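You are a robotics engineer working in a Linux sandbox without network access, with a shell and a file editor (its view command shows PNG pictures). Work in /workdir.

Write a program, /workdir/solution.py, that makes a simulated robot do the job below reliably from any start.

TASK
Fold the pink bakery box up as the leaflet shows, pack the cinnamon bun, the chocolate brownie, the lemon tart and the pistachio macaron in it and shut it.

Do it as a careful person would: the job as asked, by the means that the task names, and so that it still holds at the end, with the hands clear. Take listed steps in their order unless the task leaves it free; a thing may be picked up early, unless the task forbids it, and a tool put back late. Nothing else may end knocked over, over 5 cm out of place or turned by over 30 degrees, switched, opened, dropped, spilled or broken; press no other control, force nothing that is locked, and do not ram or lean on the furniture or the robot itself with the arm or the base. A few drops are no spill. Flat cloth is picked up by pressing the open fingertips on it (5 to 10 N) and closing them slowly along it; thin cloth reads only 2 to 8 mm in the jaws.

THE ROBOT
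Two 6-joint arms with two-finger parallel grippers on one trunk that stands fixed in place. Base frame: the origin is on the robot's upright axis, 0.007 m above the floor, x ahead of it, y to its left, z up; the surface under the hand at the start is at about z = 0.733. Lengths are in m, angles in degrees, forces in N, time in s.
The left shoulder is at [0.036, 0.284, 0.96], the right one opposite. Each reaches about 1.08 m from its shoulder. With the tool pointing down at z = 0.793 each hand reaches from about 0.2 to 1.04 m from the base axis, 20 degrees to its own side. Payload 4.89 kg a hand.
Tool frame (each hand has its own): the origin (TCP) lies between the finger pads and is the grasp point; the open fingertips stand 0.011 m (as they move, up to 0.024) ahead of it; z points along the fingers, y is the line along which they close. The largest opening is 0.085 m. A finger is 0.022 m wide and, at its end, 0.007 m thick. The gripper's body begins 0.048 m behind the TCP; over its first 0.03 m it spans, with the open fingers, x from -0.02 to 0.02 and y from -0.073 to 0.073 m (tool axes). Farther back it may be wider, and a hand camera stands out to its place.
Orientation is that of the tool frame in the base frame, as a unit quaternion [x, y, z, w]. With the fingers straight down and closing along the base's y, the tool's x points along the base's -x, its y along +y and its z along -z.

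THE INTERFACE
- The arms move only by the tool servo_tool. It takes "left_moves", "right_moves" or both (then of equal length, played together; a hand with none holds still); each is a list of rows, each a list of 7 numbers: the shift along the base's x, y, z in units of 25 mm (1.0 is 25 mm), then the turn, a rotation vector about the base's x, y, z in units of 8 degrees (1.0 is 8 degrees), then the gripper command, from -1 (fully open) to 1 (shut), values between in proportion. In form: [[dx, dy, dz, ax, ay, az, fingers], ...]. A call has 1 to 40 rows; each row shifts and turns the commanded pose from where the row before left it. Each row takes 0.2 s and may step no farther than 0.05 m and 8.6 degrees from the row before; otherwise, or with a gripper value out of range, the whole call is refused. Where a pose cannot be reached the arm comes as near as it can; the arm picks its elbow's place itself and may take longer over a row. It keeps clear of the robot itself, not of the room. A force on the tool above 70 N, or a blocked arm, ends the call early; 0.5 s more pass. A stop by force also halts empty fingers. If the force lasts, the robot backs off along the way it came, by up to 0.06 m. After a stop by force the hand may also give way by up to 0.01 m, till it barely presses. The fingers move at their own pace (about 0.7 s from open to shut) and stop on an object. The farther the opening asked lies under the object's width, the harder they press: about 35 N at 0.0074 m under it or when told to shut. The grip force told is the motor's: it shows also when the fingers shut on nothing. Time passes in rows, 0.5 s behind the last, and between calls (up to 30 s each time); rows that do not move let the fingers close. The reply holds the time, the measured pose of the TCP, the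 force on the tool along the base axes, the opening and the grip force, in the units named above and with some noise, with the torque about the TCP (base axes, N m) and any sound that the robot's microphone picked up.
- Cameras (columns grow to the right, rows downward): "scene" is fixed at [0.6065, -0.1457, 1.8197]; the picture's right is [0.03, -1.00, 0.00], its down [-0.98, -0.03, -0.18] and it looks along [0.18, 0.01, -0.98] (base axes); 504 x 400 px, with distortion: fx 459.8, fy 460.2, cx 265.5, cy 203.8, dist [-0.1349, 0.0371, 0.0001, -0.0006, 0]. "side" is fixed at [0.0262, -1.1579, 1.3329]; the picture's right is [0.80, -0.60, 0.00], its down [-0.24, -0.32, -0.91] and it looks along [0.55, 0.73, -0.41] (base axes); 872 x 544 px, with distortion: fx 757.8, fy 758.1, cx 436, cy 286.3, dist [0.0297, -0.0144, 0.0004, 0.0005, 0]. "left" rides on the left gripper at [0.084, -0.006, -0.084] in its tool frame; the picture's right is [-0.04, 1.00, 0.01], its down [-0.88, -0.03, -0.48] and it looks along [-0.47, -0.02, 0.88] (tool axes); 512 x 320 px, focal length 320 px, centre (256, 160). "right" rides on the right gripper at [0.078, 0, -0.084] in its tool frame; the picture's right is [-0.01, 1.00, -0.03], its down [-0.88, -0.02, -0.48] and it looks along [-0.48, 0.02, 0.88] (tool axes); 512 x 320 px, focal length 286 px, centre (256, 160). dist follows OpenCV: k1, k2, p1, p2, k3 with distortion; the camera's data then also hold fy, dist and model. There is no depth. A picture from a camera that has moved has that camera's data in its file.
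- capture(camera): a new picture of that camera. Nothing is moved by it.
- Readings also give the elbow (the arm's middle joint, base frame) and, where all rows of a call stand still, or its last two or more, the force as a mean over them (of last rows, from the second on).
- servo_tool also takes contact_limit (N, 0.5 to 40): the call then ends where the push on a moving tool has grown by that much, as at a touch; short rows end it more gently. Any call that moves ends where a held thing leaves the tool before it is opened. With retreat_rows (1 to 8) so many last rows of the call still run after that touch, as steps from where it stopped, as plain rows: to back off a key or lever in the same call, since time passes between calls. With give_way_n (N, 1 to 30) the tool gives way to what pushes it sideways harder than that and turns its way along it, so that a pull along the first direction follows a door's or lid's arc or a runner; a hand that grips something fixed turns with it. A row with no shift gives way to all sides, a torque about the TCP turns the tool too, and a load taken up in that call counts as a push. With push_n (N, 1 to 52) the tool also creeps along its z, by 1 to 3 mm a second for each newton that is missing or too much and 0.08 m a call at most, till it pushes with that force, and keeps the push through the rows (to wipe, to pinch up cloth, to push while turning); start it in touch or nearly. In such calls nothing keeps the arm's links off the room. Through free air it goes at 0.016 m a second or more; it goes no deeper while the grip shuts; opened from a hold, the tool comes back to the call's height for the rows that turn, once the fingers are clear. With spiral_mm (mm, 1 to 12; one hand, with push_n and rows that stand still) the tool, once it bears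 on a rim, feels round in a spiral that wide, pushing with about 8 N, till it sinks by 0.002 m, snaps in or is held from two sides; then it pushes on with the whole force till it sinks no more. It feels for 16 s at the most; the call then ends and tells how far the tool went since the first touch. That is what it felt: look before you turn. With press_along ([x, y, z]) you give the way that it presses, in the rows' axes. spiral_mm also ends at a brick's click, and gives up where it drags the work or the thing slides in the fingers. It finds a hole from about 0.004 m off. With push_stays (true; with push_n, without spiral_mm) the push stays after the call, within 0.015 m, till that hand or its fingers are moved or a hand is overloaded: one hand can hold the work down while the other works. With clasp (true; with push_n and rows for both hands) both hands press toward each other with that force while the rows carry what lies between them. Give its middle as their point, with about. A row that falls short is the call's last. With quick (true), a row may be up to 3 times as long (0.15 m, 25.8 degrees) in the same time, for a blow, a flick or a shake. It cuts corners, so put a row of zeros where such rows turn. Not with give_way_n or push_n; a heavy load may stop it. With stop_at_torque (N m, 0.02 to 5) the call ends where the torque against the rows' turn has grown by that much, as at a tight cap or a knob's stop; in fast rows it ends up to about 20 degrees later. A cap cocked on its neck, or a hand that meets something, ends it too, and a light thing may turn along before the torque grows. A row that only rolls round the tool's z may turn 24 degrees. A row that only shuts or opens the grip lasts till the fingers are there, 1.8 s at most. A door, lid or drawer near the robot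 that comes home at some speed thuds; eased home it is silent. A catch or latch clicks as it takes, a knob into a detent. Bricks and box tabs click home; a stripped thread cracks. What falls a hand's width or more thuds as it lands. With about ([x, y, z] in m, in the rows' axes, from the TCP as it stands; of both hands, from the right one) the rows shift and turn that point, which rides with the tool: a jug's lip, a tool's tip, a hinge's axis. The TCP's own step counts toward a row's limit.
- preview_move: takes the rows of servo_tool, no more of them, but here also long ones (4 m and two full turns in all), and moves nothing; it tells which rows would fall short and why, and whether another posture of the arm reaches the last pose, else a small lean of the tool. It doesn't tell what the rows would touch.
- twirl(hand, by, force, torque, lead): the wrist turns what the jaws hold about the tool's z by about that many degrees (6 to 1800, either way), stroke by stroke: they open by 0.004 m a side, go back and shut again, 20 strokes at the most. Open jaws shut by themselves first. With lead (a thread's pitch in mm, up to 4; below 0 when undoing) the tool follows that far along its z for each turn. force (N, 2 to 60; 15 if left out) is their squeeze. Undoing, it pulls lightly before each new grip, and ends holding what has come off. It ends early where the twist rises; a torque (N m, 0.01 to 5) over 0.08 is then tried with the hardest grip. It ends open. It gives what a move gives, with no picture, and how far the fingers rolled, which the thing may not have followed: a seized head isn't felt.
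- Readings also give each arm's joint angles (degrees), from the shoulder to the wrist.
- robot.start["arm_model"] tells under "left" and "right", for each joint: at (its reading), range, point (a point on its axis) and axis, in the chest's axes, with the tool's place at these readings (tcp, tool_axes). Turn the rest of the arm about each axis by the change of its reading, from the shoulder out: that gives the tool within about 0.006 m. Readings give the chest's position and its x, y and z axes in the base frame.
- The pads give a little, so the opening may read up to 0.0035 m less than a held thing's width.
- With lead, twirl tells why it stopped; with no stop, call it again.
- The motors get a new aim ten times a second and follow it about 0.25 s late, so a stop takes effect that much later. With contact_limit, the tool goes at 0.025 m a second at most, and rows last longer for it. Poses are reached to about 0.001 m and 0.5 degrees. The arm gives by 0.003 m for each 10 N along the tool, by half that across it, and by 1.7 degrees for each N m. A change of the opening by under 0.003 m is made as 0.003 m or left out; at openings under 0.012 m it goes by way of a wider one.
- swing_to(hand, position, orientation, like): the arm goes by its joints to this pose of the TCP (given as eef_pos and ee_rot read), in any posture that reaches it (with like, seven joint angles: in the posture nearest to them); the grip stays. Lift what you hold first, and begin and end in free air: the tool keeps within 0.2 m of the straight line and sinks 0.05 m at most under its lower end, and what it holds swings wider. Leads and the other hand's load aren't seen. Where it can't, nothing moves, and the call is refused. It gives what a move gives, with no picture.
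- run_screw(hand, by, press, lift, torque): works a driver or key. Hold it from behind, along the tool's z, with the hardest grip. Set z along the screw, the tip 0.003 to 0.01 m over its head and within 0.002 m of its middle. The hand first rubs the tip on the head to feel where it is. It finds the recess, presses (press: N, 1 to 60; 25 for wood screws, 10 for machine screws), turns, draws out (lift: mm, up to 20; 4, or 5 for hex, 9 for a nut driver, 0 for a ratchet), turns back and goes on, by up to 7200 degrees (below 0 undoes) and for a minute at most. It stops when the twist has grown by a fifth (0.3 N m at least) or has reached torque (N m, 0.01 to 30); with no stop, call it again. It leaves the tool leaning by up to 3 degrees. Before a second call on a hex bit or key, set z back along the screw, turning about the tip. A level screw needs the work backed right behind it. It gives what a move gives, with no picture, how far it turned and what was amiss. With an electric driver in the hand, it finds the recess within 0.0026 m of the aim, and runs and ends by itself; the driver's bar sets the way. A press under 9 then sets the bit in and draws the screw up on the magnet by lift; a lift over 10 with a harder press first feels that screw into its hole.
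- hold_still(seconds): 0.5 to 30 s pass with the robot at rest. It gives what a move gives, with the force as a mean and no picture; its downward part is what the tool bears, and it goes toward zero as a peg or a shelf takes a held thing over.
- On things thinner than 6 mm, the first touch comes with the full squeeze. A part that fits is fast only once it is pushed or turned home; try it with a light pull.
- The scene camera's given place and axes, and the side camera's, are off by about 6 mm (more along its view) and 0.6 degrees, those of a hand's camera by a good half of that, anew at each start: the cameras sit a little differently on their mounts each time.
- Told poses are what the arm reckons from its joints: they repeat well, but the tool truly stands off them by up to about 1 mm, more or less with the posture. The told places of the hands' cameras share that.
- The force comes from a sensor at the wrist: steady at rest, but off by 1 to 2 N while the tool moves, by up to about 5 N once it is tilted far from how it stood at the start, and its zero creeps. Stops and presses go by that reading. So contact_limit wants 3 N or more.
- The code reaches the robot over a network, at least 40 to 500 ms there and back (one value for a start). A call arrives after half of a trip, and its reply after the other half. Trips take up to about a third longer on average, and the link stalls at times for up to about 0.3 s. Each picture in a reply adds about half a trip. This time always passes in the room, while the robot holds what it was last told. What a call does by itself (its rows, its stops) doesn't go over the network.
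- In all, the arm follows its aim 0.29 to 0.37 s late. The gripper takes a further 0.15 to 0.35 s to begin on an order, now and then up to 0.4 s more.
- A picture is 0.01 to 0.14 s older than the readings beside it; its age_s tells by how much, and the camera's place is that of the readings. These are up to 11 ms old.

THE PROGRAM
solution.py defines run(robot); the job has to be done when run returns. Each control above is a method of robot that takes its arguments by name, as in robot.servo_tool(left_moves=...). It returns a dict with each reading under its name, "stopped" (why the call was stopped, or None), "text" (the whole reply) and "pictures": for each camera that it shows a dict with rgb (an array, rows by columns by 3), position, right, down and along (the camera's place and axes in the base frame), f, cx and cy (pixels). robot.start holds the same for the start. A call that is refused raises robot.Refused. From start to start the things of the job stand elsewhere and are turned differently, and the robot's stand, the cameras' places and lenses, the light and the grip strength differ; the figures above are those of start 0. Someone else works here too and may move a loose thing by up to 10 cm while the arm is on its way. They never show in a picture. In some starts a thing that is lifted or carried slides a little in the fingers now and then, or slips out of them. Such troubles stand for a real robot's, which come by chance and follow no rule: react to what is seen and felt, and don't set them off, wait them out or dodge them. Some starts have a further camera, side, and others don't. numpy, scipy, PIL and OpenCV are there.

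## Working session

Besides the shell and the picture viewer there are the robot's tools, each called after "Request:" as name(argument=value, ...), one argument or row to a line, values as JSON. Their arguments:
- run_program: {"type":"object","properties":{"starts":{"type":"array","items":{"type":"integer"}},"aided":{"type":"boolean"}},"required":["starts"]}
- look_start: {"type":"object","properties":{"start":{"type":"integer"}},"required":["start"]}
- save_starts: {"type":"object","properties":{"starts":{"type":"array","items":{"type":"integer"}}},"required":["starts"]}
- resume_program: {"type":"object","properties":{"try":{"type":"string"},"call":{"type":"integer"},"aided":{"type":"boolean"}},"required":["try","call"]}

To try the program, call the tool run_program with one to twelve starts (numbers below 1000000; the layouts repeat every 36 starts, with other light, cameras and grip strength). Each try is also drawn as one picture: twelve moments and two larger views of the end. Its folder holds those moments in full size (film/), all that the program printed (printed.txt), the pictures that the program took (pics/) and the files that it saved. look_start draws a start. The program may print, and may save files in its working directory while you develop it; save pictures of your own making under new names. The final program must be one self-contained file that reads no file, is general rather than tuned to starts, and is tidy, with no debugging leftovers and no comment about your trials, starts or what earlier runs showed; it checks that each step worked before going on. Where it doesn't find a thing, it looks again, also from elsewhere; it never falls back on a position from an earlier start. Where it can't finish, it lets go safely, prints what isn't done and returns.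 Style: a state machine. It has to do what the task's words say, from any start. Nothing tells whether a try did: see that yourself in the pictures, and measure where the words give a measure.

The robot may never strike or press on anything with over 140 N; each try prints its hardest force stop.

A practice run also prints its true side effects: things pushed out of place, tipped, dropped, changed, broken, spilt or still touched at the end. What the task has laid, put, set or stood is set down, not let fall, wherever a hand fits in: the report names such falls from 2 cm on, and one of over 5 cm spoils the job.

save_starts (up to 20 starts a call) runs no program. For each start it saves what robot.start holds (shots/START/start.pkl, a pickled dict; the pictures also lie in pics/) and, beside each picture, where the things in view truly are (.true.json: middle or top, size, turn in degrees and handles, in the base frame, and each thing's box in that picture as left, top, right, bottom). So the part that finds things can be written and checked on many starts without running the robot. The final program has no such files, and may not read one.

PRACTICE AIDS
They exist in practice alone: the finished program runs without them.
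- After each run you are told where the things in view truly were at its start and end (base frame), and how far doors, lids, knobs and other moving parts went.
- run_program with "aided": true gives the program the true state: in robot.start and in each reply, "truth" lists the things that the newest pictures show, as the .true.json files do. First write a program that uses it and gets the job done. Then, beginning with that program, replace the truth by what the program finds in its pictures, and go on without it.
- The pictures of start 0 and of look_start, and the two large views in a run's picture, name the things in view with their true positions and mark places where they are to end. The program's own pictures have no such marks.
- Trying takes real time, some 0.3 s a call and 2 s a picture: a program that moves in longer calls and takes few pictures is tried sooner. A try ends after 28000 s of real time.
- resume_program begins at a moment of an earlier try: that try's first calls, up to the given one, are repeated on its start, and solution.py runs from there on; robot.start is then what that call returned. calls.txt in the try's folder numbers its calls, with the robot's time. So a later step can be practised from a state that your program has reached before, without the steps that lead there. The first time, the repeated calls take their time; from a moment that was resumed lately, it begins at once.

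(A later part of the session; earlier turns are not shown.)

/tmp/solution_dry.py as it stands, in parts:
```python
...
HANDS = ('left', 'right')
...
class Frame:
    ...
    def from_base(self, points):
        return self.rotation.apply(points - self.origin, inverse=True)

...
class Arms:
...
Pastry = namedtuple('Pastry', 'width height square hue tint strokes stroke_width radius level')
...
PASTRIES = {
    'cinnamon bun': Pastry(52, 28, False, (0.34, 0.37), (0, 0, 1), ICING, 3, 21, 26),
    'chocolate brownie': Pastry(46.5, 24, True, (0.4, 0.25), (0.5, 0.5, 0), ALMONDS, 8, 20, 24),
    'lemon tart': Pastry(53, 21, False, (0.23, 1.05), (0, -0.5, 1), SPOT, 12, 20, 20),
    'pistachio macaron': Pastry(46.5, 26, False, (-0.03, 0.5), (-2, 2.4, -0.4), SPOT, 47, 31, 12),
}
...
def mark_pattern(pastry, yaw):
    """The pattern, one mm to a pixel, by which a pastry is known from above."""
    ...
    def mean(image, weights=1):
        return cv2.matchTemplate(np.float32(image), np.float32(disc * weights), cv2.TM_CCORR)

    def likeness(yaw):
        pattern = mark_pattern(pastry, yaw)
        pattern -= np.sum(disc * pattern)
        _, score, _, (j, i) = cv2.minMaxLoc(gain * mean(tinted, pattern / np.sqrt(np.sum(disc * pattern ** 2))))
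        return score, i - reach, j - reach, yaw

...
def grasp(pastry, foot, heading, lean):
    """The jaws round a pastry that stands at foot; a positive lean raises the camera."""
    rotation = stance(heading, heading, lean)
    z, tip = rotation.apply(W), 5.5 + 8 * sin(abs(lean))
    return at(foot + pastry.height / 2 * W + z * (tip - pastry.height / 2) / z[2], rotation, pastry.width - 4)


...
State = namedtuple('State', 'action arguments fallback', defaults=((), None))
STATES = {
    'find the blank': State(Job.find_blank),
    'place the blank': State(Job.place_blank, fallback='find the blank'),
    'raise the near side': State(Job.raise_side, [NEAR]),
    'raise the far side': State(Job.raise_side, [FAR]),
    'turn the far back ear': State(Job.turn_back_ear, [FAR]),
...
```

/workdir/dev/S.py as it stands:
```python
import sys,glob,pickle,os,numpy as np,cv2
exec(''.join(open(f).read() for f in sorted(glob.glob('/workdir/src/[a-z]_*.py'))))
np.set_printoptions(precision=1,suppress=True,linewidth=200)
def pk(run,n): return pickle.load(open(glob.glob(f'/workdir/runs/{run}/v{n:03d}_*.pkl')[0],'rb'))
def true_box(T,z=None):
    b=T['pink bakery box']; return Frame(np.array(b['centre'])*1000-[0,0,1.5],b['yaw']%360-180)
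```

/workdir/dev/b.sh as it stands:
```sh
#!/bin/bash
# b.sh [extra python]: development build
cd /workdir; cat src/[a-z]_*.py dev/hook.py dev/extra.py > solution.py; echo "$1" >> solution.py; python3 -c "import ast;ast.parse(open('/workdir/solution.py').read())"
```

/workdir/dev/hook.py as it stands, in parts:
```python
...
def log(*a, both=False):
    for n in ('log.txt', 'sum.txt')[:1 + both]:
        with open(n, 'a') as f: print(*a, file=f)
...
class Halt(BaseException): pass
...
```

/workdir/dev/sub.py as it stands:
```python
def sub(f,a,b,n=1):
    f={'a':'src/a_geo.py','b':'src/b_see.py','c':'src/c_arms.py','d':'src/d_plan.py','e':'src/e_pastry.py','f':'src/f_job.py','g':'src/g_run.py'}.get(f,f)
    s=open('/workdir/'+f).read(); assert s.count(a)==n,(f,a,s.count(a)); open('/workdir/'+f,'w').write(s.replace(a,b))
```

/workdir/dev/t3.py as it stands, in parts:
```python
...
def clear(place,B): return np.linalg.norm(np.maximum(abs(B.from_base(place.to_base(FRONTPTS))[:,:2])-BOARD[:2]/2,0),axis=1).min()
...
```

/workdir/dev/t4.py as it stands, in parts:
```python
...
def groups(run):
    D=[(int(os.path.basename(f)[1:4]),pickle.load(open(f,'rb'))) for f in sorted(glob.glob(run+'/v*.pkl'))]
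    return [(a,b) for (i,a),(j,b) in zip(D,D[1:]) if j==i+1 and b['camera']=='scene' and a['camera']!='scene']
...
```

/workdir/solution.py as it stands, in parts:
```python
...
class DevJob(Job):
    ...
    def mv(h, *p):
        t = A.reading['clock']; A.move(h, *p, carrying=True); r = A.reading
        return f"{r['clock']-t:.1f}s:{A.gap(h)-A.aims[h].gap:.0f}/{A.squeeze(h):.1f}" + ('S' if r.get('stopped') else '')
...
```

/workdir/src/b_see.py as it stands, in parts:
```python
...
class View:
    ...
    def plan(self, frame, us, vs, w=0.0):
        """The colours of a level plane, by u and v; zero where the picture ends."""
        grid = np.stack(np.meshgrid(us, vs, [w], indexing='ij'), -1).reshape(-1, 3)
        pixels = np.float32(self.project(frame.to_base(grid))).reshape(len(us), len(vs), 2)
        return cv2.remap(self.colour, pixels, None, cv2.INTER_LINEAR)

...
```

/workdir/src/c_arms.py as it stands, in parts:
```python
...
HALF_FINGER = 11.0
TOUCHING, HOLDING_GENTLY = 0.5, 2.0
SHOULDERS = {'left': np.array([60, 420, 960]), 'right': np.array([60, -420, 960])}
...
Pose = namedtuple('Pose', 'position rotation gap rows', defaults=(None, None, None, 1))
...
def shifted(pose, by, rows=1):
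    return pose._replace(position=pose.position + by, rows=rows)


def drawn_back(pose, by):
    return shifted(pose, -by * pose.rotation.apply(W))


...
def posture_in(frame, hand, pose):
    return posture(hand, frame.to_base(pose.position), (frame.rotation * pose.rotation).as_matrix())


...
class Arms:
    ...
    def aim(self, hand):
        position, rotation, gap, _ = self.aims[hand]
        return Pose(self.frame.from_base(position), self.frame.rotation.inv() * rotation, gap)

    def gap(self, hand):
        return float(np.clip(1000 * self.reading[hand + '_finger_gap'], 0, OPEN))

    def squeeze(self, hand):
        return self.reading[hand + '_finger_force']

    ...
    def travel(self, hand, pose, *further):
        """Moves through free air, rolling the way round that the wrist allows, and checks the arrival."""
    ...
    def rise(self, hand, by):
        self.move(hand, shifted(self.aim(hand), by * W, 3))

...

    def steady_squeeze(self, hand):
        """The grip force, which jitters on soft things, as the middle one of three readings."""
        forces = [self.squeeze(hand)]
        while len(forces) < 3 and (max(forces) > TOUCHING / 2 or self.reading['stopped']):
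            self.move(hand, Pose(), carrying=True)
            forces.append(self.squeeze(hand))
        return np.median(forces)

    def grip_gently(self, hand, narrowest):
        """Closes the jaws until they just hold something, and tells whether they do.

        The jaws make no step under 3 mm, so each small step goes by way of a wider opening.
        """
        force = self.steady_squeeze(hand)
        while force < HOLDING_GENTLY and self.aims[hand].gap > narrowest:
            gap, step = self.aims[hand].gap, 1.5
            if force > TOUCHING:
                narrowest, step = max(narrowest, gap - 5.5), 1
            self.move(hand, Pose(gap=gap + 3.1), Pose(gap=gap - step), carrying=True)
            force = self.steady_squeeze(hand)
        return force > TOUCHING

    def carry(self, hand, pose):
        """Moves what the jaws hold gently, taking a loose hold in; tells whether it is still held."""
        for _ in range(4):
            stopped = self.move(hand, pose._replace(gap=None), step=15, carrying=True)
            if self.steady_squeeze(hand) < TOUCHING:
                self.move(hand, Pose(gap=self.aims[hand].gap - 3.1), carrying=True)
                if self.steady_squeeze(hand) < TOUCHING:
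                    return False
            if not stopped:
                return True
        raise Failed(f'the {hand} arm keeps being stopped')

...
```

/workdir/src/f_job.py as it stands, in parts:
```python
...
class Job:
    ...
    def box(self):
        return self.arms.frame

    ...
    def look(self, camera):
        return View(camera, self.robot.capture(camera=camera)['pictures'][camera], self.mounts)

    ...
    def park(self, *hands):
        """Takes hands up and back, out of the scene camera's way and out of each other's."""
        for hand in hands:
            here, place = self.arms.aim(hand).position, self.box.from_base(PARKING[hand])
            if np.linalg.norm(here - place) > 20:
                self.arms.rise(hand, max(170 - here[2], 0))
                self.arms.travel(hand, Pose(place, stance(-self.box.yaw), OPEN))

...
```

Request:
run_program(
  starts=[1,5],
  aided=true,
)

```text
start 1: the program ran to its end; ended at 273 s after 146 calls; force stops 0; side effects: bake brownie broken; picture: runs/047_start1/film.png
truly, at the start (base frame, m): pink bakery box middle [0.771, -0.294, 0.74], turned 178.0 degrees; cinnamon bun middle [0.685, 0.028, 0.764], turned 115.0 degrees; pink bakery box inside top [0.771, -0.296, 0.741], turned 178.0 degrees; chocolate brownie middle [0.764, 0.05, 0.762], turned 86.0 degrees; lemon tart middle [0.859, 0.024, 0.761], turned 21.0 degrees; pistachio macaron middle [0.929, 0.051, 0.763], turned -146.0 degrees; pink bakery box right side middle [0.658, -0.291, 0.74], turned to 0.0 degrees (shut 90.0, open 0.0); pink bakery box right back ear middle [0.655, -0.408, 0.74], turned to 0.0 degrees (shut 90.0, open 0.0); pink bakery box right front ear middle [0.662, -0.173, 0.74], turned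 to -0.0 degrees (shut 90.0, open 0.0); pink bakery box back wall middle [0.768, -0.413, 0.74], turned to -0.0 degrees (shut 90.0, open 0.0); pink bakery box right lid wing middle [0.662, -0.526, 0.74], turned to 0.0 degrees (shut 90.0, open 0.0); pink bakery box front wall middle [0.775, -0.176, 0.74], turned to -0.0 degrees (shut 90.0, open 0.0); pink bakery box wall top middle [0.776, -0.146, 0.74], turned to -0.0 degrees (shut 90.0, open 0.0); pink bakery box lid middle [0.764, -0.525, 0.74], turned to 0.0 degrees (shut 90.0, open 0.0); pink bakery box inner wall middle [0.777, -0.117, 0.74], turned to -0.0 degrees (shut 90.0, open 0.0); walnut serving board middle [0.81, 0.03, 0.744], turned -96.0 degrees
truly, at the end (base frame, m): pink bakery box middle [0.771, -0.294, 0.74], turned 178.0 degrees; cinnamon bun middle [0.687, 0.029, 0.764], turned 115.0 degrees; pink bakery box inside top [0.771, -0.296, 0.741], turned 178.0 degrees; chocolate brownie middle [0.765, 0.051, 0.762], turned 86.0 degrees; lemon tart middle [0.863, 0.025, 0.761], turned 19.0 degrees; pistachio macaron middle [0.929, 0.051, 0.763], turned -146.0 degrees; pink bakery box right lid wing middle [0.662, -0.526, 0.74], turned to 0.0 degrees (shut 90.0, open 0.0); pink bakery box right back ear middle [0.655, -0.408, 0.74], turned to 0.0 degrees (shut 90.0, open 0.0); pink bakery box right side middle [0.658, -0.291, 0.74], turned to 0.0 degrees (shut 90.0, open 0.0)
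truly, parts that move: pink bakery box right side turns from 90 (shut) to 0 (open) degrees: 0 at the start, 0 to 0 on the way, 0 at the end; pink bakery box right back ear turns from 90 (shut) to 0 (open) degrees: 0 at the start, 0 to 0 on the way, 0 at the end; pink bakery box right front ear turns from 90 (shut) to 0 (open) degrees: -0 at the start, -0 to -0 on the way, -0 at the end; pink bakery box back wall turns from 90 (shut) to 0 (open) degrees: -0 at the start, -0 to -0 on the way, 0 at the end; pink bakery box right lid wing turns from 90 (shut) to 0 (open) degrees: 0 at the start, 0 to 0 on the way, 0 at the end; pink bakery box front wall turns from 90 (shut) to 0 (open) degrees: -0 at the start, -0 to -0 on the way, -0 at the end; pink bakery box wall top turns from 90 (shut) to 0 (open) degrees: -0 at the start, -0 to -0 on the way, 0 at the end; pink bakery box lid turns from 90 (shut) to 0 (open) degrees: 0 at the start, 0 to 0 on the way, -0 at the end

start 5: the program ran to its end; ended at 282 s after 146 calls; force stops 0; side effects: bake bun broken; picture: runs/047_start5/film.png
truly, at the start (base frame, m): pink bakery box middle [0.773, -0.283, 0.749], turned 170.0 degrees; cinnamon bun middle [0.734, 0.072, 0.774], turned 88.0 degrees; pink bakery box inside top [0.772, -0.285, 0.751], turned 170.0 degrees; chocolate brownie middle [0.815, 0.092, 0.772], turned -44.0 degrees; lemon tart middle [0.883, 0.049, 0.77], turned 157.0 degrees; pistachio macaron middle [0.951, 0.074, 0.773], turned -67.0 degrees; pink bakery box right side middle [0.661, -0.263, 0.749], turned to 0.0 degrees (shut 90.0, open 0.0); pink bakery box right front ear middle [0.683, -0.147, 0.749], turned to -0.0 degrees (shut 90.0, open 0.0); pink bakery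 box right back ear middle [0.64, -0.379, 0.749], turned to 0.0 degrees (shut 90.0, open 0.0); pink bakery box front wall middle [0.794, -0.167, 0.749], turned to -0.0 degrees (shut 90.0, open 0.0); pink bakery box back wall middle [0.752, -0.4, 0.749], turned to -0.0 degrees (shut 90.0, open 0.0); pink bakery box wall top middle [0.799, -0.138, 0.749], turned to -0.0 degrees (shut 90.0, open 0.0); pink bakery box right lid wing middle [0.63, -0.496, 0.749], turned to 0.0 degrees (shut 90.0, open 0.0); pink bakery box inner wall middle [0.804, -0.109, 0.749], turned to -0.0 degrees (shut 90.0, open 0.0); pink bakery box lid middle [0.731, -0.511, 0.749], turned to 0.0 degrees (shut 90.0, open 0.0); pink bakery box left side middle [0.884, -0.304, 0.749], turned to 0.0 degrees (shut 90.0, open 0.0)
truly, at the end (base frame, m): pink bakery box middle [0.773, -0.283, 0.749], turned 170.0 degrees; cinnamon bun middle [0.736, 0.071, 0.774], turned 90.0 degrees; pink bakery box inside top [0.772, -0.285, 0.751], turned 170.0 degrees; chocolate brownie middle [0.818, 0.09, 0.772], turned -44.0 degrees; lemon tart middle [0.905, 0.044, 0.769], turned 141.0 degrees; pistachio macaron middle [0.952, 0.073, 0.773], turned -67.0 degrees; pink bakery box right lid wing middle [0.63, -0.496, 0.749], turned to 0.0 degrees (shut 90.0, open 0.0); pink bakery box right back ear middle [0.64, -0.379, 0.749], turned to 0.0 degrees (shut 90.0, open 0.0); pink bakery box lid flap middle [0.712, -0.618, 0.749], turned to 0.0 degrees (shut 90.0, open 0.0); pink bakery box lid middle [0.731, -0.511, 0.749], turned to -0.0 degrees (shut 90.0, open 0.0)
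truly, parts that move: pink bakery box right side turns from 90 (shut) to 0 (open) degrees: 0 at the start, 0 to 0 on the way, 0 at the end; pink bakery box right front ear turns from 90 (shut) to 0 (open) degrees: -0 at the start, -0 to -0 on the way, -0 at the end; pink bakery box right back ear turns from 90 (shut) to 0 (open) degrees: 0 at the start, 0 to 0 on the way, 0 at the end; pink bakery box front wall turns from 90 (shut) to 0 (open) degrees: -0 at the start, -0 to -0 on the way, -0 at the end; pink bakery box back wall turns from 90 (shut) to 0 (open) degrees: -0 at the start, -0 to -0 on the way, 0 at the end; pink bakery box wall top turns from 90 (shut) to 0 (open) degrees: -0 at the start, -0 to -0 on the way, 0 at the end; pink bakery box right lid wing turns from 90 (shut) to 0 (open) degrees: 0 at the start, 0 to 0 on the way, 0 at the end; pink bakery box inner wall turns from 90 (shut) to 0 (open) degrees: -0 at the start, -0 to -0 on the way, 0 at the end
```

```bash
cd /workdir && tail -qn+3 runs/047_start*/sum.txt | cut -c1-200 | sed 's/-0\//0\//g' | head -70
```

```text
cinnamon bun left 50.0
  A 1.6 1.6s:0/0.1 1.7s:0/0.5 1.1s:1/1.4 1.4s:1/3.0
  A 2.9 1.6s:0/0.0 1.7s:0/0.0 1.8s:1/1.9S 1.2s:1/2.1
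  A 0.4 1.6s:0/0.0 1.8s:2/0.2 1.0s:1/1.5 1.2s:2/3.3
  B 2.9 1.7s:0/0.0 1.7s:1/0.0 1.6s:0/1.2 1.7s:1/2.4
  B 1.0 1.6s:0/0.0 1.7s:0/0.5 1.7s:0/1.8 1.6s:2/3.7
  B 1.3 1.6s:0/0.0 1.7s:0/0.4 1.7s:0/2.2 1.6s:1/2.9
  C 2.6 3.9s:1/2.9
  C 1.3 3.8s:1/2.7
chocolate brownie left 43.0
  A 1.7 1.7s:0/0.1 1.7s:1/1.2 1.3s:0/1.9 1.4s:1/4.0
  A 0.1 1.6s:0/0.1 1.7s:0/1.7 1.4s:1/3.1 1.3s:1/5.7
  A 2.3 1.6s:0/0.2 1.7s:0/0.6 1.2s:0/1.8 1.3s:1/3.4
  B 1.7 1.7s:0/0.1 1.6s:1/0.2 1.7s:0/1.8 1.6s:1/4.0
  B 1.0 1.7s:0/0.1 1.6s:-1/1.4 1.9s:1/0.1S 1.7s:0/3.2
  B 2.4 1.6s:0/0.0 1.7s:0/0.0 1.7s:0/0.0 1.6s:-1/7.0
  C 0.9 3.7s:1/2.8
  C 1.4 3.9s:1/0.1S
lemon tart left 51.0
  A 0.4 1.7s:0/0.1 1.7s:0/0.8 1.1s:0/2.5 1.4s:2/3.8
  A 1.2 1.7s:0/0.0 1.7s:0/0.6 1.3s:0/2.4 1.4s:1/3.1
  A 0.6 1.6s:0/0.1 1.9s:1/0.1S 1.3s:1/2.4 1.4s:1/4.1
  B 0.8 1.6s:0/0.1 1.7s:-5/12.6 1.6s:-1/15.3 1.7s:2/4.2
  B 2.3 1.6s:0/0.0 1.7s:0/0.1 1.7s:0/0.7 1.6s:1/2.5
  B 0.9 1.6s:0/0.0 1.7s:1/0.2 1.7s:0/1.6 1.6s:2/2.9
  C 1.5 3.4s:1/2.8
  C 3.0 4.1s:1/2.4
cinnamon bun left 50.0
  A 1.6 1.6s:0/0.1 1.6s:0/0.1 1.4s:1/0.8 1.4s:1/2.3
  A 2.9 1.6s:0/0.2 1.6s:0/0.0 1.7s:0/0.9 1.3s:1/2.1
  A 0.4 1.6s:0/0.1 1.6s:0/8.1 0.8s:2/6.7S 2.5s:2/1.6S
  B 2.9 1.6s:0/0.1 1.6s:0/0.0 1.6s:0/0.0 1.7s:0/0.9
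  B 1.0 1.6s:0/0.1 1.7s:0/0.0 1.6s:0/0.6 1.6s:0/1.9
  B 1.3 1.6s:0/0.1 1.6s:0/0.0 1.6s:0/0.0 1.6s:0/1.9
  C 2.6 3.6s:1/0.7S
  C 1.3 4.1s:9/0.6S
chocolate brownie left 43.0
  A 1.7 1.6s:0/0.1 1.7s:0/0.8 1.1s:0/1.7 1.4s:1/4.0
  A 0.1 1.6s:0/0.0 1.6s:0/1.6 1.4s:1/2.7 1.4s:2/5.5
  A 2.3 1.6s:0/0.1 1.6s:1/0.5 1.4s:1/1.5 1.2s:1/3.6
  B 1.7 1.6s:1/0.0 1.6s:0/0.8 1.6s:0/2.2 1.6s:1/4.6
  B 1.0 1.6s:0/0.0 1.6s:-1/0.1 1.9s:0/1.6S 0.9s:1/3.5
  B 2.4 1.6s:0/0.0 1.6s:0/0.0 1.6s:0/0.6 1.7s:0/2.6
  C 0.9 3.6s:0/3.8
  C 1.4 3.2s:0/3.0
lemon tart left 50.0
  A 0.4 1.4s:3/3.0 1.4s:4/2.0 1.8s:4/4.1 5.8s:4/5.5
  A 1.2 1.3s:3/0.7 1.4s:3/1.3 1.4s:3/0.9 5.7s:3/3.5
  A 0.6 1.4s:1/1.1 1.1s:1/1.2 1.6s:0/1.8 1.7s:0/1.4
  B 0.8 1.6s:0/0.1 1.6s:1/0.1 1.6s:0/0.0 1.6s:0/0.0
  B 2.3 1.6s:0/0.1 1.6s:0/0.0 1.7s:0/0.0 1.6s:0/0.1
  B 0.9 1.7s:0/0.2 1.6s:0/0.0 1.6s:1/0.1 1.6s:0/0.0
  C 1.5 3.2s:1/0.1
  C 3.0 3.2s:2/0.1
```

```bash
cd /workdir/dev && python3 - <<'EOF'
from sub import sub
s=open('/workdir/src/c_arms.py').read()
a=s.index('    def steady_squeeze'); b=s.index('    def carry')
s=s[:a]+'''    def steady_squeeze(self, hand):
        """The grip force, which jitters on soft things, as the middle one of three readings."""
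        forces = [self.squeeze(hand)]
        while len(forces) < 3 and (max(forces) > TOUCHING / 2 or self.reading['stopped']):
            self.move(hand, Pose(), carrying=True)
            forces.append(self.squeeze(hand))
        return np.median(forces)

    def grip_gently(self, hand, narrowest, soft):
        """Closes the jaws until they just hold something, and tells whether they do.

        The jaws make no step under 3 mm. They feel for the first touch in small steps, each by way
        of a wider opening; from there on, what is soft takes whole steps and is not let go again.
        """
        force = self.steady_squeeze(hand)
        while force < HOLDING_GENTLY and self.aims[hand].gap > narrowest:
            steps = [-JAW_STEP] if soft and force > TOUCHING else [JAW_STEP, -0.7]
            self.move(hand, *[Pose(gap=self.aims[hand].gap + step) for step in steps], carrying=True)
            force = self.steady_squeeze(hand)
        return force > HOLDING_GENTLY / 2

'''+s[b:]
open('/workdir/src/c_arms.py','w').write(s)
sub('c',"TOUCHING, HOLDING_GENTLY = 0.5, 2.0","JAW_STEP = 3.1\nTOUCHING, HOLDING_GENTLY = 0.25, 2.0")
sub('c',"self.aims[hand].gap - 3.1)","self.aims[hand].gap - JAW_STEP)")
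EOF
cd ..; cat > dev/extra.py <<'EOF'
def experiment(s):
    A, P = s.arms, s.robot; R = P.robot; rng = np.random.default_rng(1); out = []; mv = A.move
    def move(h, *p, **k):
        x = mv(h, *p, **k)
        if k.get('carrying') and (out or A.squeeze(h) > 0.15 or x): out.append((f" {A.aims[h].gap - w:.1f}:" if p[0].gap else ',') + f"{A.squeeze(h):.1f}".lstrip('0') + ('S' if x else '') + ('!' if abs(A.gap(h) - A.aims[h].gap - 0.5) > 2 else ''))
        return x
    A.move = move
    s.park(*HANDS); s.look('scene')
    for k, name in enumerate(list(PASTRIES)[:3]):
        t = P.T[name]; c = s.box.from_base(np.array(t['centre']) * 1000); p = PASTRIES[name]; c[2] = 12
        hd = (t['yaw'] - s.box.yaw + 45) % 90 - 45 if p.square else 0
        h = max(HANDS, key=lambda h: posture_in(s.box, h, grasp(p, c, hd, -12))[0]); g = grasp(p, c, hd, -12)._replace(gap=70)
        w = 1000 * t['size'][0]; log(name, h, w, both=True)
        A.travel(h, drawn_back(g, 90), g._replace(rows=6))
        for mode in range(6):
            g0 = w + 2 + rng.uniform(0, 1); A.move(h, g._replace(gap=g0, rows=3), Pose(rows=8)); out.clear()
            A.grip_gently(h, w - 16, True); log(' ', ''.join(out), both=True)
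        A.move(h, Pose(gap=70, rows=3)); A.rise(h, 90); s.park(h)
    raise Halt()
STATES['raise the near side'] = State(experiment)
EOF
dev/b.sh
```

```text
(no output)
```

Request:
run_program(
  starts=[1,4],
  aided=true,
)

```text
start 1: the program ran to its end; ended at 480 s after 301 calls; force stops 0; side effects: none; picture: runs/048_start1/film.png
truly, at the start (base frame, m): pink bakery box middle [0.771, -0.294, 0.74], turned 178.0 degrees; cinnamon bun middle [0.685, 0.028, 0.764], turned 115.0 degrees; pink bakery box inside top [0.771, -0.296, 0.741], turned 178.0 degrees; chocolate brownie middle [0.764, 0.05, 0.762], turned 86.0 degrees; lemon tart middle [0.859, 0.024, 0.761], turned 21.0 degrees; pistachio macaron middle [0.929, 0.051, 0.763], turned -146.0 degrees; pink bakery box right side middle [0.658, -0.291, 0.74], turned to 0.0 degrees (shut 90.0, open 0.0); pink bakery box right back ear middle [0.655, -0.408, 0.74], turned to 0.0 degrees (shut 90.0, open 0.0); pink bakery box right front ear middle [0.662, -0.173, 0.74], turned to -0.0 degrees (shut 90.0, open 0.0); pink bakery box back wall middle [0.768, -0.413, 0.74], turned to -0.0 degrees (shut 90.0, open 0.0); pink bakery box right lid wing middle [0.662, -0.526, 0.74], turned to 0.0 degrees (shut 90.0, open 0.0); pink bakery box front wall middle [0.775, -0.176, 0.74], turned to -0.0 degrees (shut 90.0, open 0.0); pink bakery box wall top middle [0.776, -0.146, 0.74], turned to -0.0 degrees (shut 90.0, open 0.0); pink bakery box lid middle [0.764, -0.525, 0.74], turned to 0.0 degrees (shut 90.0, open 0.0); pink bakery box inner wall middle [0.777, -0.117, 0.74], turned to -0.0 degrees (shut 90.0, open 0.0); walnut serving board middle [0.81, 0.03, 0.744], turned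 -96.0 degrees
truly, at the end (base frame, m): pink bakery box middle [0.771, -0.294, 0.74], turned 178.0 degrees; cinnamon bun middle [0.686, 0.029, 0.764], turned 115.0 degrees; pink bakery box inside top [0.771, -0.296, 0.741], turned 178.0 degrees; chocolate brownie middle [0.764, 0.05, 0.762], turned 86.0 degrees; lemon tart middle [0.86, 0.024, 0.761], turned 21.0 degrees; pistachio macaron middle [0.929, 0.051, 0.763], turned -146.0 degrees; pink bakery box right lid wing middle [0.662, -0.526, 0.74], turned to 0.0 degrees (shut 90.0, open 0.0); pink bakery box right back ear middle [0.655, -0.408, 0.74], turned to 0.0 degrees (shut 90.0, open 0.0); pink bakery box right side middle [0.658, -0.291, 0.74], turned to 0.0 degrees (shut 90.0, open 0.0)
truly, parts that move: pink bakery box right side turns from 90 (shut) to 0 (open) degrees: 0 at the start, 0 to 0 on the way, 0 at the end; pink bakery box right back ear turns from 90 (shut) to 0 (open) degrees: 0 at the start, 0 to 0 on the way, 0 at the end; pink bakery box right front ear turns from 90 (shut) to 0 (open) degrees: -0 at the start, -0 to -0 on the way, -0 at the end; pink bakery box back wall turns from 90 (shut) to 0 (open) degrees: -0 at the start, -0 to -0 on the way, 0 at the end; pink bakery box right lid wing turns from 90 (shut) to 0 (open) degrees: 0 at the start, 0 to 0 on the way, 0 at the end; pink bakery box front wall turns from 90 (shut) to 0 (open) degrees: -0 at the start, -0 to -0 on the way, -0 at the end; pink bakery box wall top turns from 90 (shut) to 0 (open) degrees: -0 at the start, -0 to -0 on the way, 0 at the end; pink bakery box lid turns from 90 (shut) to 0 (open) degrees: 0 at the start, 0 to 0 on the way, -0 at the end

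start 4: the program ran to its end; ended at 587 s after 329 calls; force stops 0; side effects: none; picture: runs/048_start4/film.png
truly, at the start (base frame, m): pink bakery box middle [0.781, -0.158, 0.732], turned -178.0 degrees; cinnamon bun middle [0.725, 0.152, 0.756], turned -68.0 degrees; pink bakery box inside top [0.781, -0.159, 0.733], turned -178.0 degrees; chocolate brownie middle [0.81, 0.18, 0.755], turned -54.0 degrees; lemon tart middle [0.89, 0.173, 0.754], turned 79.0 degrees; pistachio macaron middle [0.963, 0.204, 0.755], turned 103.0 degrees; pink bakery box right side middle [0.668, -0.161, 0.732], turned to 0.0 degrees (shut 90.0, open 0.0); pink bakery box right front ear middle [0.665, -0.044, 0.732], turned to -0.0 degrees (shut 90.0, open 0.0); pink bakery box right back ear middle [0.672, -0.279, 0.732], turned to 0.0 degrees (shut 90.0, open 0.0); pink bakery box front wall middle [0.778, -0.039, 0.732], turned to -0.0 degrees (shut 90.0, open 0.0); pink bakery box wall top middle [0.777, -0.009, 0.732], turned to -0.0 degrees (shut 90.0, open 0.0); pink bakery box back wall middle [0.785, -0.276, 0.732], turned to -0.0 degrees (shut 90.0, open 0.0); pink bakery box inner wall middle [0.776, 0.02, 0.732], turned to -0.0 degrees (shut 90.0, open 0.0); pink bakery box right lid wing middle [0.686, -0.395, 0.732], turned to 0.0 degrees (shut 90.0, open 0.0)
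truly, at the end (base frame, m): pink bakery box middle [0.781, -0.158, 0.732], turned -178.0 degrees; cinnamon bun middle [0.726, 0.152, 0.756], turned -69.0 degrees; pink bakery box inside top [0.781, -0.159, 0.733], turned -178.0 degrees; chocolate brownie middle [0.811, 0.181, 0.755], turned -54.0 degrees; lemon tart middle [0.891, 0.173, 0.754], turned 79.0 degrees; pistachio macaron middle [0.964, 0.204, 0.755], turned 103.0 degrees; pink bakery box right lid wing middle [0.686, -0.395, 0.732], turned to 0.0 degrees (shut 90.0, open 0.0)
truly, parts that move: pink bakery box right side turns from 90 (shut) to 0 (open) degrees: 0 at the start, 0 to 0 on the way, 0 at the end; pink bakery box right front ear turns from 90 (shut) to 0 (open) degrees: -0 at the start, -0 to -0 on the way, -0 at the end; pink bakery box right back ear turns from 90 (shut) to 0 (open) degrees: 0 at the start, 0 to 0 on the way, 0 at the end; pink bakery box front wall turns from 90 (shut) to 0 (open) degrees: -0 at the start, -0 to -0 on the way, -0 at the end; pink bakery box wall top turns from 90 (shut) to 0 (open) degrees: -0 at the start, -0 to -0 on the way, 0 at the end; pink bakery box back wall turns from 90 (shut) to 0 (open) degrees: -0 at the start, -0 to -0 on the way, 0 at the end; pink bakery box inner wall turns from 90 (shut) to 0 (open) degrees: -0 at the start, -0 to -0 on the way, 0 at the end; pink bakery box right lid wing turns from 90 (shut) to 0 (open) degrees: 0 at the start, 0 to 0 on the way, 0 at the end
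```

```bash
cd /workdir && tail -qn+3 runs/048_start*/sum.txt | cut -c1-200 | head -70
```

```text
cinnamon bun left 50.0
   -1.7:.2,.6,.2 -2.4:.6,.2,.7 -5.5:1.7,2.1,2.5
   -2.6:.2,.9,.0 -3.3:.9,.7,1.3 -6.4:2.6,2.7,2.1
   -1.4:.5,.5,.2 -4.5:1.4,1.3,1.7 -7.6:3.1,3.0,3.4
   -2.0:.6,.6,.5 -5.1:2.0,2.3,1.6
   -1.2:.5,.3,.1 -4.3:1.6,1.2,1.8 -7.4:3.4,3.3,3.1
   -1.1:.7,.3,.3 -4.2:1.4,1.1,1.1 -7.3:2.6,2.8,2.7
chocolate brownie left 43.0
   -1.4:1.2,1.0,1.6 -4.5:2.2,2.0,2.2
   -1.1:1.2,.9,.7 -4.2:2.2,2.0,1.8
   -1.0:1.3,.8,1.0 -4.1:1.8,1.8,1.6 -7.2:3.1,3.1,3.1
   -0.8:1.1,1.4,1.1 -3.9:1.8,1.5,1.4 -7.0:3.3,3.7,3.9
   -0.7:.7,.1,2.0 -3.8:.5,1.4,.8 -6.9:3.5,3.7,3.7
   -1.0:1.1,1.4,.4 -4.1:1.4,1.2,1.5 -7.2:3.1,3.6,3.6
lemon tart left 51.0
   -1.2:.6,.1,.1 -1.9:.3,.5,.3 -5.0:1.9,1.7,2.0 -8.1:3.4,2.8,3.2
   -1.4:.5,.3,.3 -4.5:2.0,2.3,1.5
   -1.9:.8,.1,.1 -2.6:.8,.5,.7 -5.7:1.6,1.7,1.6 -8.8:3.5,3.7,3.8
   -1.0:.2,.5,.2 -1.7:.6,.6,.8 -4.8:1.8,1.3,1.7 -7.9:3.2,3.0,3.2
   -1.4:.5,.6,.3 -4.5:1.1,.8,.9 -7.6:3.1,2.3,2.4
   -1.1:.2,.3,.4 -4.2:2.0,.9,1.3 -7.3:2.6,2.8,2.8
cinnamon bun left 53.0
   -0.3:.2,.1,.1 -1.0:.0 -1.7:.1 -2.4:.5,.8,.6 -5.5:1.6,2.1,2.1
   -1.9:.8,.3,.8 -5.0:1.5,1.3,1.4 -8.1:2.8,3.3,3.5
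   -2.1:.8,.1,.8 -5.2:.9,1.2,1.2 -8.3:2.5,2.4,3.6
   -2.0:.3,.4,.4 -5.1:1.4,1.5,1.6 -8.2:2.4,2.2,2.7
   -1.9:.5,.1,.1 -2.6:.5,.0,.6 -5.7:1.3,1.7,1.5 -8.8:3.5,3.4,2.9
   -2.5:.7,.1,.8 -5.6:1.7,1.6,1.5 -8.7:3.0,3.4,3.0
chocolate brownie left 44.0
   0.0:.3,.7,.5 -3.1:.9,1.2,.8 -6.2:2.5,2.8,2.9
   0.3:.2,.5,.1 -0.4:.0 -1.1:1.1,.7,1.2 -4.2:1.7,1.6,2.2 -7.3:4.3,3.5,4.3
   -1.0:.9,1.2,1.2 -4.1:1.6,1.8,2.5 -7.2:3.3,3.3,3.7
   -0.1:.5,1.1,1.0 -3.2:1.3,.8,1.5 -6.3:2.5,3.3,2.7
   2.1:.2,.0,.2 1.4:.0 0.7:.1 -0.0:.0 -0.7:.9,.7,.3 -3.8:1.1,1.6,1.7 -6.9:2.5,2.8,2.4
   -0.3:.6,.5,.6 -3.4:1.8,1.4,1.7 -6.5:2.4,2.7,2.7
lemon tart left 51.0
   -1.9:.4,.5,.7 -5.0:1.3,1.8,1.3 -8.1:2.0,2.5,2.1
   0.7:.2,.0,.0 -0.0:.0 -0.7:.1 -1.4:.4,.2,.0 -2.1:.5,.8,.5 -5.2:1.2,1.7,1.2 -8.3:3.2,3.7,2.9
   -1.9:.2,.6,.2 -2.6:.3,.7,.2 -5.7:1.5,2.0,1.5 -8.8:2.9,3.5,2.7
   -3.1:.8S,.2,.5 -6.2:.5S,.8,.9 -9.3:3.0,3.2,2.8
   1.4:.2,.0,.0 0.7:.0 0.0:.0 -0.7:.0 -1.4:.0 -2.1:.1 -2.8:.1 -3.5:.6,.6,.4 -6.6:1.8,1.4,1.3 -9.7:2.5,3.3,2.4
   -2.5:.4,.9,.4 -5.6:.8,.7,1.1 -8.7:2.9,2.9,2.3
```

```bash
cd /workdir && : > dev/extra.py; cd dev; python3 - <<'EOF'
from sub import sub
sub('c','''shifted(spot, 30 * W), shifted(spot, 8 * W, 2))
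        self.pressing[hand] = point
        self.move(hand, shifted(spot, -2 * W, 3), Pose(rows=3), shifted(spot, -2 * W - force / 20 * U, 2),
''','''shifted(spot, 30 * W), shifted(spot, 8 * W, 2))
        self.pressing[hand] = point
        self.move(hand, shifted(spot, -force / 6 * W, 6))
        self.move(hand, Pose(rows=5), shifted(self.aim(hand), -force / 20 * U, 2),
''')
sub('e',"'width height square hue","'width height square soft hue")
sub('e',"Pastry(52, 28, False, ","Pastry(52, 28, False, True, ")
sub('e',"Pastry(46.5, 24, True, ","Pastry(46.5, 24, True, True, ")
sub('e',"Pastry(53, 21, False, ","Pastry(53, 21, False, True, ")
sub('e',"Pastry(46.5, 26, False, ","Pastry(46.5, 26, False, False, ")
sub('f',"arms.grip_gently(hand, width - 15)","arms.grip_gently(hand, width - 15, PASTRIES[name].soft)")
EOF
cat > er.py <<'EOF'
import re,glob,sys,collections,numpy as np
T=collections.defaultdict(list)
for D in sorted(glob.glob('/workdir/runs/'+sys.argv[1])):
    st=''
    for l in open(D+'/log.txt'):
        if l.startswith('=='): st=l.split()[1]
        if 'FAILED' in l: st='recover'
        m=re.search(r'locate .* share (\S+) \[(-?\d+),(-?\d+),(-?\d+) (-?\d+)',l)
        if m: T[st].append([float(x) for x in m.groups()])
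for k,v in T.items():
    v=np.array(v); print(f'{k:22s} sh {v[:,0].min():.2f} u {v[:,1].min():.0f}..{v[:,1].max():.0f} ({v[:,1].mean():.1f}) v {v[:,2].min():.0f}..{v[:,2].max():.0f} ({v[:,2].mean():.1f}) yaw {v[:,4].min():.0f}..{v[:,4].max():.0f}')
EOF
python3 er.py '045_*'; cat t12.py; cat pk.py
```

```text
place_blank            sh 0.78 u -1..1 (0.1) v -2..1 (-0.7) yaw -1..1
raise_near_side        sh 0.78 u -1..1 (0.2) v -2..1 (-0.6) yaw 0..0
raise_far_side         sh 0.71 u -1..1 (0.0) v -2..1 (0.1) yaw 0..0
turn_far_back_ear      sh 0.68 u 0..2 (0.7) v -2..0 (-0.9) yaw -1..1
turn_near_back_ear     sh 0.75 u -1..1 (0.1) v -2..0 (-1.2) yaw 0..1
turn_far_front_ear     sh 0.70 u -1..2 (0.4) v -2..0 (-1.1) yaw -1..0
turn_near_front_ear    sh 0.72 u 0..1 (0.2) v -2..-1 (-1.7) yaw -1..0
raise_front            sh 0.74 u -1..1 (0.2) v -1..1 (-0.2) yaw -1..0
place_tray             sh 0.77 u -2..1 (0.1) v -3..-1 (-1.9) yaw 0..1
square_far_back_ear    sh 0.66 u -2..3 (0.7) v -3..-1 (-1.9) yaw -1..0
square_near_back_ear   sh 0.68 u -2..1 (-0.7) v -3..-1 (-2.2) yaw 0..1
raise_back             sh 0.61 u -1..1 (0.0) v -6..2 (-0.8) yaw -1..1
bend_near_wing         sh 0.81 u -1..2 (0.1) v -4..-1 (-2.3) yaw -1..1
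bend_far_wing          sh 0.60 u -2..1 (-0.7) v -5..-1 (-2.2) yaw 0..1
bend_flap              sh 0.77 u -1..2 (0.1) v -3..0 (-1.2) yaw 0..1
lay_lid_flat           sh 0.79 u -2..1 (-0.3) v -3..-1 (-1.6) yaw 0..1
crease_near_wing       sh 0.77 u -1..2 (0.2) v -3..0 (-1.5) yaw -1..1
crease_far_wing        sh 0.68 u -3..2 (-0.5) v -5..2 (-1.0) yaw -1..1
raise_lid              sh 0.48 u -3..0 (-1.4) v -8..-1 (-3.2) yaw 0..1
find_pastries          sh 0.82 u -2..2 (-0.0) v -4..0 (-2.0) yaw -1..0
pack_pastry            sh 0.71 u -3..2 (-0.2) v -3..1 (-1.1) yaw 0..1
check_contents         sh 0.77 u -1..1 (-0.4) v -2..0 (-1.0) yaw 0..0
shut_lid               sh 0.87 u 0..2 (0.8) v -3..1 (-1.2) yaw 0..0
recover                sh 0.89 u -2..1 (-0.2) v -4..-1 (-2.5) yaw -1..0
"""pastry scores on saved run pictures"""
from S import *
from multiprocessing import Pool
D=[(f,pickle.load(open(f,'rb'))) for f in sorted(glob.glob('/workdir/runs/'+sys.argv[1]+'/v*.pkl'))]; D=[(f,d) for f,d in D if 'pastr' in d['state'] or 'cont' in d['state']]
def one(n):
    out={}; ims=[]; P=PASTRIES[n]
    for f,d in D:
        v=View(d['camera'],d['picture'],d['mounts']); t=d['T'][n]; c=np.array(t['centre'])*1000; foot=c-[0,0,t['size'][2]*500]; px=v.project(c[None])[0]; k='scene' if v.camera=='scene' else 'hand'
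        if c[2]<500: continue
        s,p=search_pastry(v,P,Frame(foot),15); e=np.linalg.norm((p.origin-foot)[:2]); vis=(k=='scene' and d['state']=='find_pastries') or (k=='hand' and 110<px[0]<400 and 40<px[1]<230)
        if vis:
            out.setdefault(k,[]).append((s,e)); a=np.arange(-40,40,.7); im=np.exp(v.plan(Frame(foot),a,a,P.level))-12
            if k=='hand': ims.append((s,np.uint8(np.clip(im,0,255))[...,::-1]))
        if d['state']=='find_pastries':
            v.colour=v.colour.copy(); cv2.circle(v.colour,(int(px[0]),int(px[1])),int(34*v.picture['f']/np.linalg.norm(c-v.position)),(4,4,4),-1) if abs(px).max()<900 else 0
            out.setdefault(k+' false',[]).append((-search_pastry(v,P,Frame(*d['box']).moved(0,170,12),300)[0],0))
    return n+''.join(f'\n  {k} {len(x)}: '+' '.join(f'{abs(a)*100:.0f}' for a,b in sorted(x)[:10])+f' med {abs(np.median(x,0)[0]):.2f} err {np.percentile([b for a,b in x],(50,90,100))}' for k,x in sorted(out.items())),np.hstack([i[1] for i in sorted(ims,key=lambda i:i[0])[:20:2]])
R=Pool(2).map(one,list(PASTRIES)); print('\n'.join(r[0] for r in R)); cv2.imwrite('/workdir/v/a.png',np.vstack([r[1] for r in R]))
"""pk.py out cols scale run:state,state ... : montage of saved pickles (state or call number; state@cam)"""
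import sys,pickle,glob,cv2,os,numpy as np
out,cols,scale=sys.argv[1],int(sys.argv[2]),float(sys.argv[3]); ims=[]
if os.path.exists(f'/workdir/v/{out}.png'): os.remove(f'/workdir/v/{out}.png')
for a in sys.argv[4:]:
    r,ns=a.split(':'); D=[(int(os.path.basename(f)[1:4]),pickle.load(open(f,'rb'))) for f in sorted(glob.glob(f'/workdir/runs/{r}/v*.pkl'))]
    for key in ns.split(','):
      for n,d in D:
        if key not in (str(n),d['state'],d['state']+'@'+d['camera']): continue
        im=np.array(d['picture']['rgb'])[...,::-1]
        if d['camera']=='scene':
            p=d['picture']; q=(d['box'][0]/1000+[0,-.06,0]-p['position'])@np.array([p['right'],p['down'],p['along']]).T; x,y=q[:2]/q[2]*p['f']+(p['cx'],p['cy'])
            im=cv2.getRectSubPix(np.ascontiguousarray(im),(320,200),(x,y))
        im=cv2.resize(im,(int(512*scale),int(320*scale)),interpolation=cv2.INTER_AREA); cv2.putText(im,f"{r[9:]}#{n} {d['state']}",(3,12),0,.4,(0,255,255),1); ims.append(im)
while len(ims)%cols: ims.append(ims[0]*0)
cv2.imwrite(f'/workdir/v/{out}.png',np.vstack([np.hstack(ims[i:i+cols]) for i in range(0,len(ims),cols)]))
```

```bash
cd /workdir/dev && export OMP_NUM_THREADS=1; time python3 t12.py '04[35]_*' 2>&1 | tail -30
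```

```text
cinnamon bun
  hand 136: 21 28 28 30 31 32 33 33 35 49 med 0.76 err [ 1.4  2.8 17. ]
  hand false 81: 51 51 50 47 46 46 45 45 44 44 med 0.40 err [0. 0. 0.]
  scene 36: 48 48 49 49 49 52 53 54 54 55 med 0.68 err [3.4 7.  7.2]
  scene false 36: 51 51 47 47 46 46 46 46 45 45 med 0.43 err [0. 0. 0.]
chocolate brownie
  hand 123: 29 30 31 53 62 62 62 63 64 66 med 0.81 err [ 1.4  3.2 18. ]
  hand false 91: 41 40 40 39 39 38 38 38 38 38 med 0.35 err [0. 0. 0.]
  scene 38: 56 57 57 69 70 70 70 71 72 72 med 0.73 err [4.  4.6 5.8]
  scene false 38: 49 49 47 44 44 44 44 44 44 44 med 0.40 err [0. 0. 0.]
lemon tart
  hand 133: 45 46 46 62 62 63 63 63 64 68 med 0.84 err [1.4 2.7 5.1]
  hand false 91: 41 40 37 36 36 35 34 34 34 33 med 0.26 err [0. 0. 0.]
  scene 38: 47 48 48 58 66 67 68 73 74 74 med 0.80 err [3.8 5.9 7.1]
  scene false 38: 37 36 36 36 36 35 35 35 35 35 med 0.33 err [0. 0. 0.]
pistachio macaron
  hand 127: 50 58 59 67 68 68 68 69 69 70 med 0.81 err [1.4 4.7 9.4]
  hand false 91: 40 40 39 39 38 38 38 38 38 38 med 0.08 err [0. 0. 0.]
  scene 38: 61 75 76 76 76 76 77 77 78 78 med 0.89 err [3.4 4.5 5. ]
  scene false 38: 42 41 41 41 41 41 40 40 27 26 med 0.10 err [0. 0. 0.]
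real	0m34.281s
user	0m58.625s
sys	0m4.282s
```

View /workdir/v/a.png

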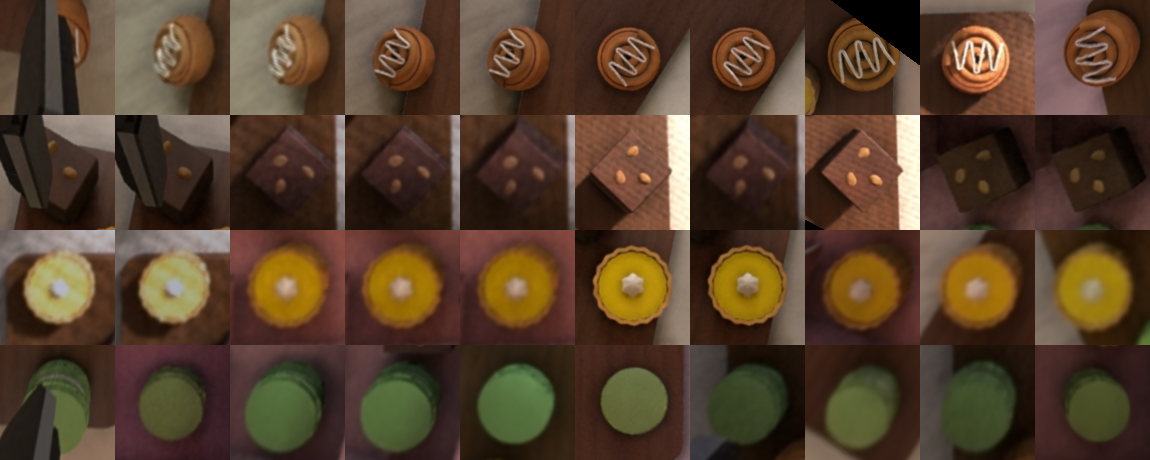

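```bash
cd /workdir/dev && export OMP_NUM_THREADS=1; python3 - <<'EOF'
from sub import sub
sub('e',"def mark_pattern(pastry, yaw):","def mark_pattern(pastry, yaw, scale):")
sub('e',"points = np.array(stroke) @","points = scale * np.array(stroke) @")
sub('e',"""    def likeness(yaw):
        pattern = mark_pattern(pastry, yaw)""","""    def likeness(yaw, scale=1):
        pattern = mark_pattern(pastry, yaw, scale)""")
sub('e',"max(likeness(best[3] + more) for more in range(-4, 5, 2))","max(likeness(best[3] + more, scale) for more in range(-4, 5, 2) for scale in (0.92, 1, 1.08))")
sub('e',"colour = view.plan(around, steps, steps, pastry.level)","colour = cv2.GaussianBlur(view.plan(around, steps, steps, pastry.level), (0, 0), 0.8)")
sub('e',"(0.23, 1.05)","(0.17, 0.95)")
EOF
sed -i 's/if vis:/if vis and not (s<.35 and e>10):/' t12.py; time python3 t12.py '04[35]_*' 2>&1 | tail -30
```

```text
cinnamon bun
  hand 135: 35 35 36 37 38 39 41 43 64 65 med 0.81 err [1.4 3.4 6.1]
  hand false 81: 53 52 52 49 49 49 49 49 49 48 med 0.43 err [0. 0. 0.]
  scene 36: 52 53 53 53 54 56 57 59 60 61 med 0.70 err [3.4 6.6 7.2]
  scene false 36: 55 53 52 52 51 50 49 48 47 47 med 0.44 err [0. 0. 0.]
chocolate brownie
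  hand 120: 53 61 61 61 62 63 65 65 66 66 med 0.82 err [1.4 2.8 5.1]
  hand false 91: 44 42 42 42 41 41 41 41 41 41 med 0.37 err [0. 0. 0.]
  scene 38: 56 56 56 69 69 70 70 71 71 71 med 0.73 err [3.8 4.6 5.8]
  scene false 38: 55 54 52 46 46 46 46 45 45 45 med 0.41 err [0. 0. 0.]
lemon tart
  hand 133: 52 52 53 53 53 53 54 54 55 62 med 0.78 err [1.4 2.8 5.1]
  hand false 91: 48 47 43 41 41 39 39 39 39 37 med 0.27 err [0. 0. 0.]
  scene 38: 51 53 53 53 58 59 64 69 69 69 med 0.76 err [3.8 5.9 7.1]
  scene false 38: 37 35 35 34 34 34 33 33 33 33 med 0.32 err [0. 0. 0.]
pistachio macaron
  hand 127: 50 58 58 68 68 69 69 70 70 70 med 0.82 err [1.4 4.5 9.4]
  hand false 91: 41 40 39 39 38 38 38 37 37 37 med 0.07 err [0. 0. 0.]
  scene 38: 61 75 76 76 76 76 77 77 78 78 med 0.89 err [3.4 4.5 5. ]
  scene false 38: 42 41 41 41 41 41 40 40 27 26 med 0.10 err [0. 0. 0.]
real	0m42.961s
user	1m13.977s
sys	0m4.201s
```

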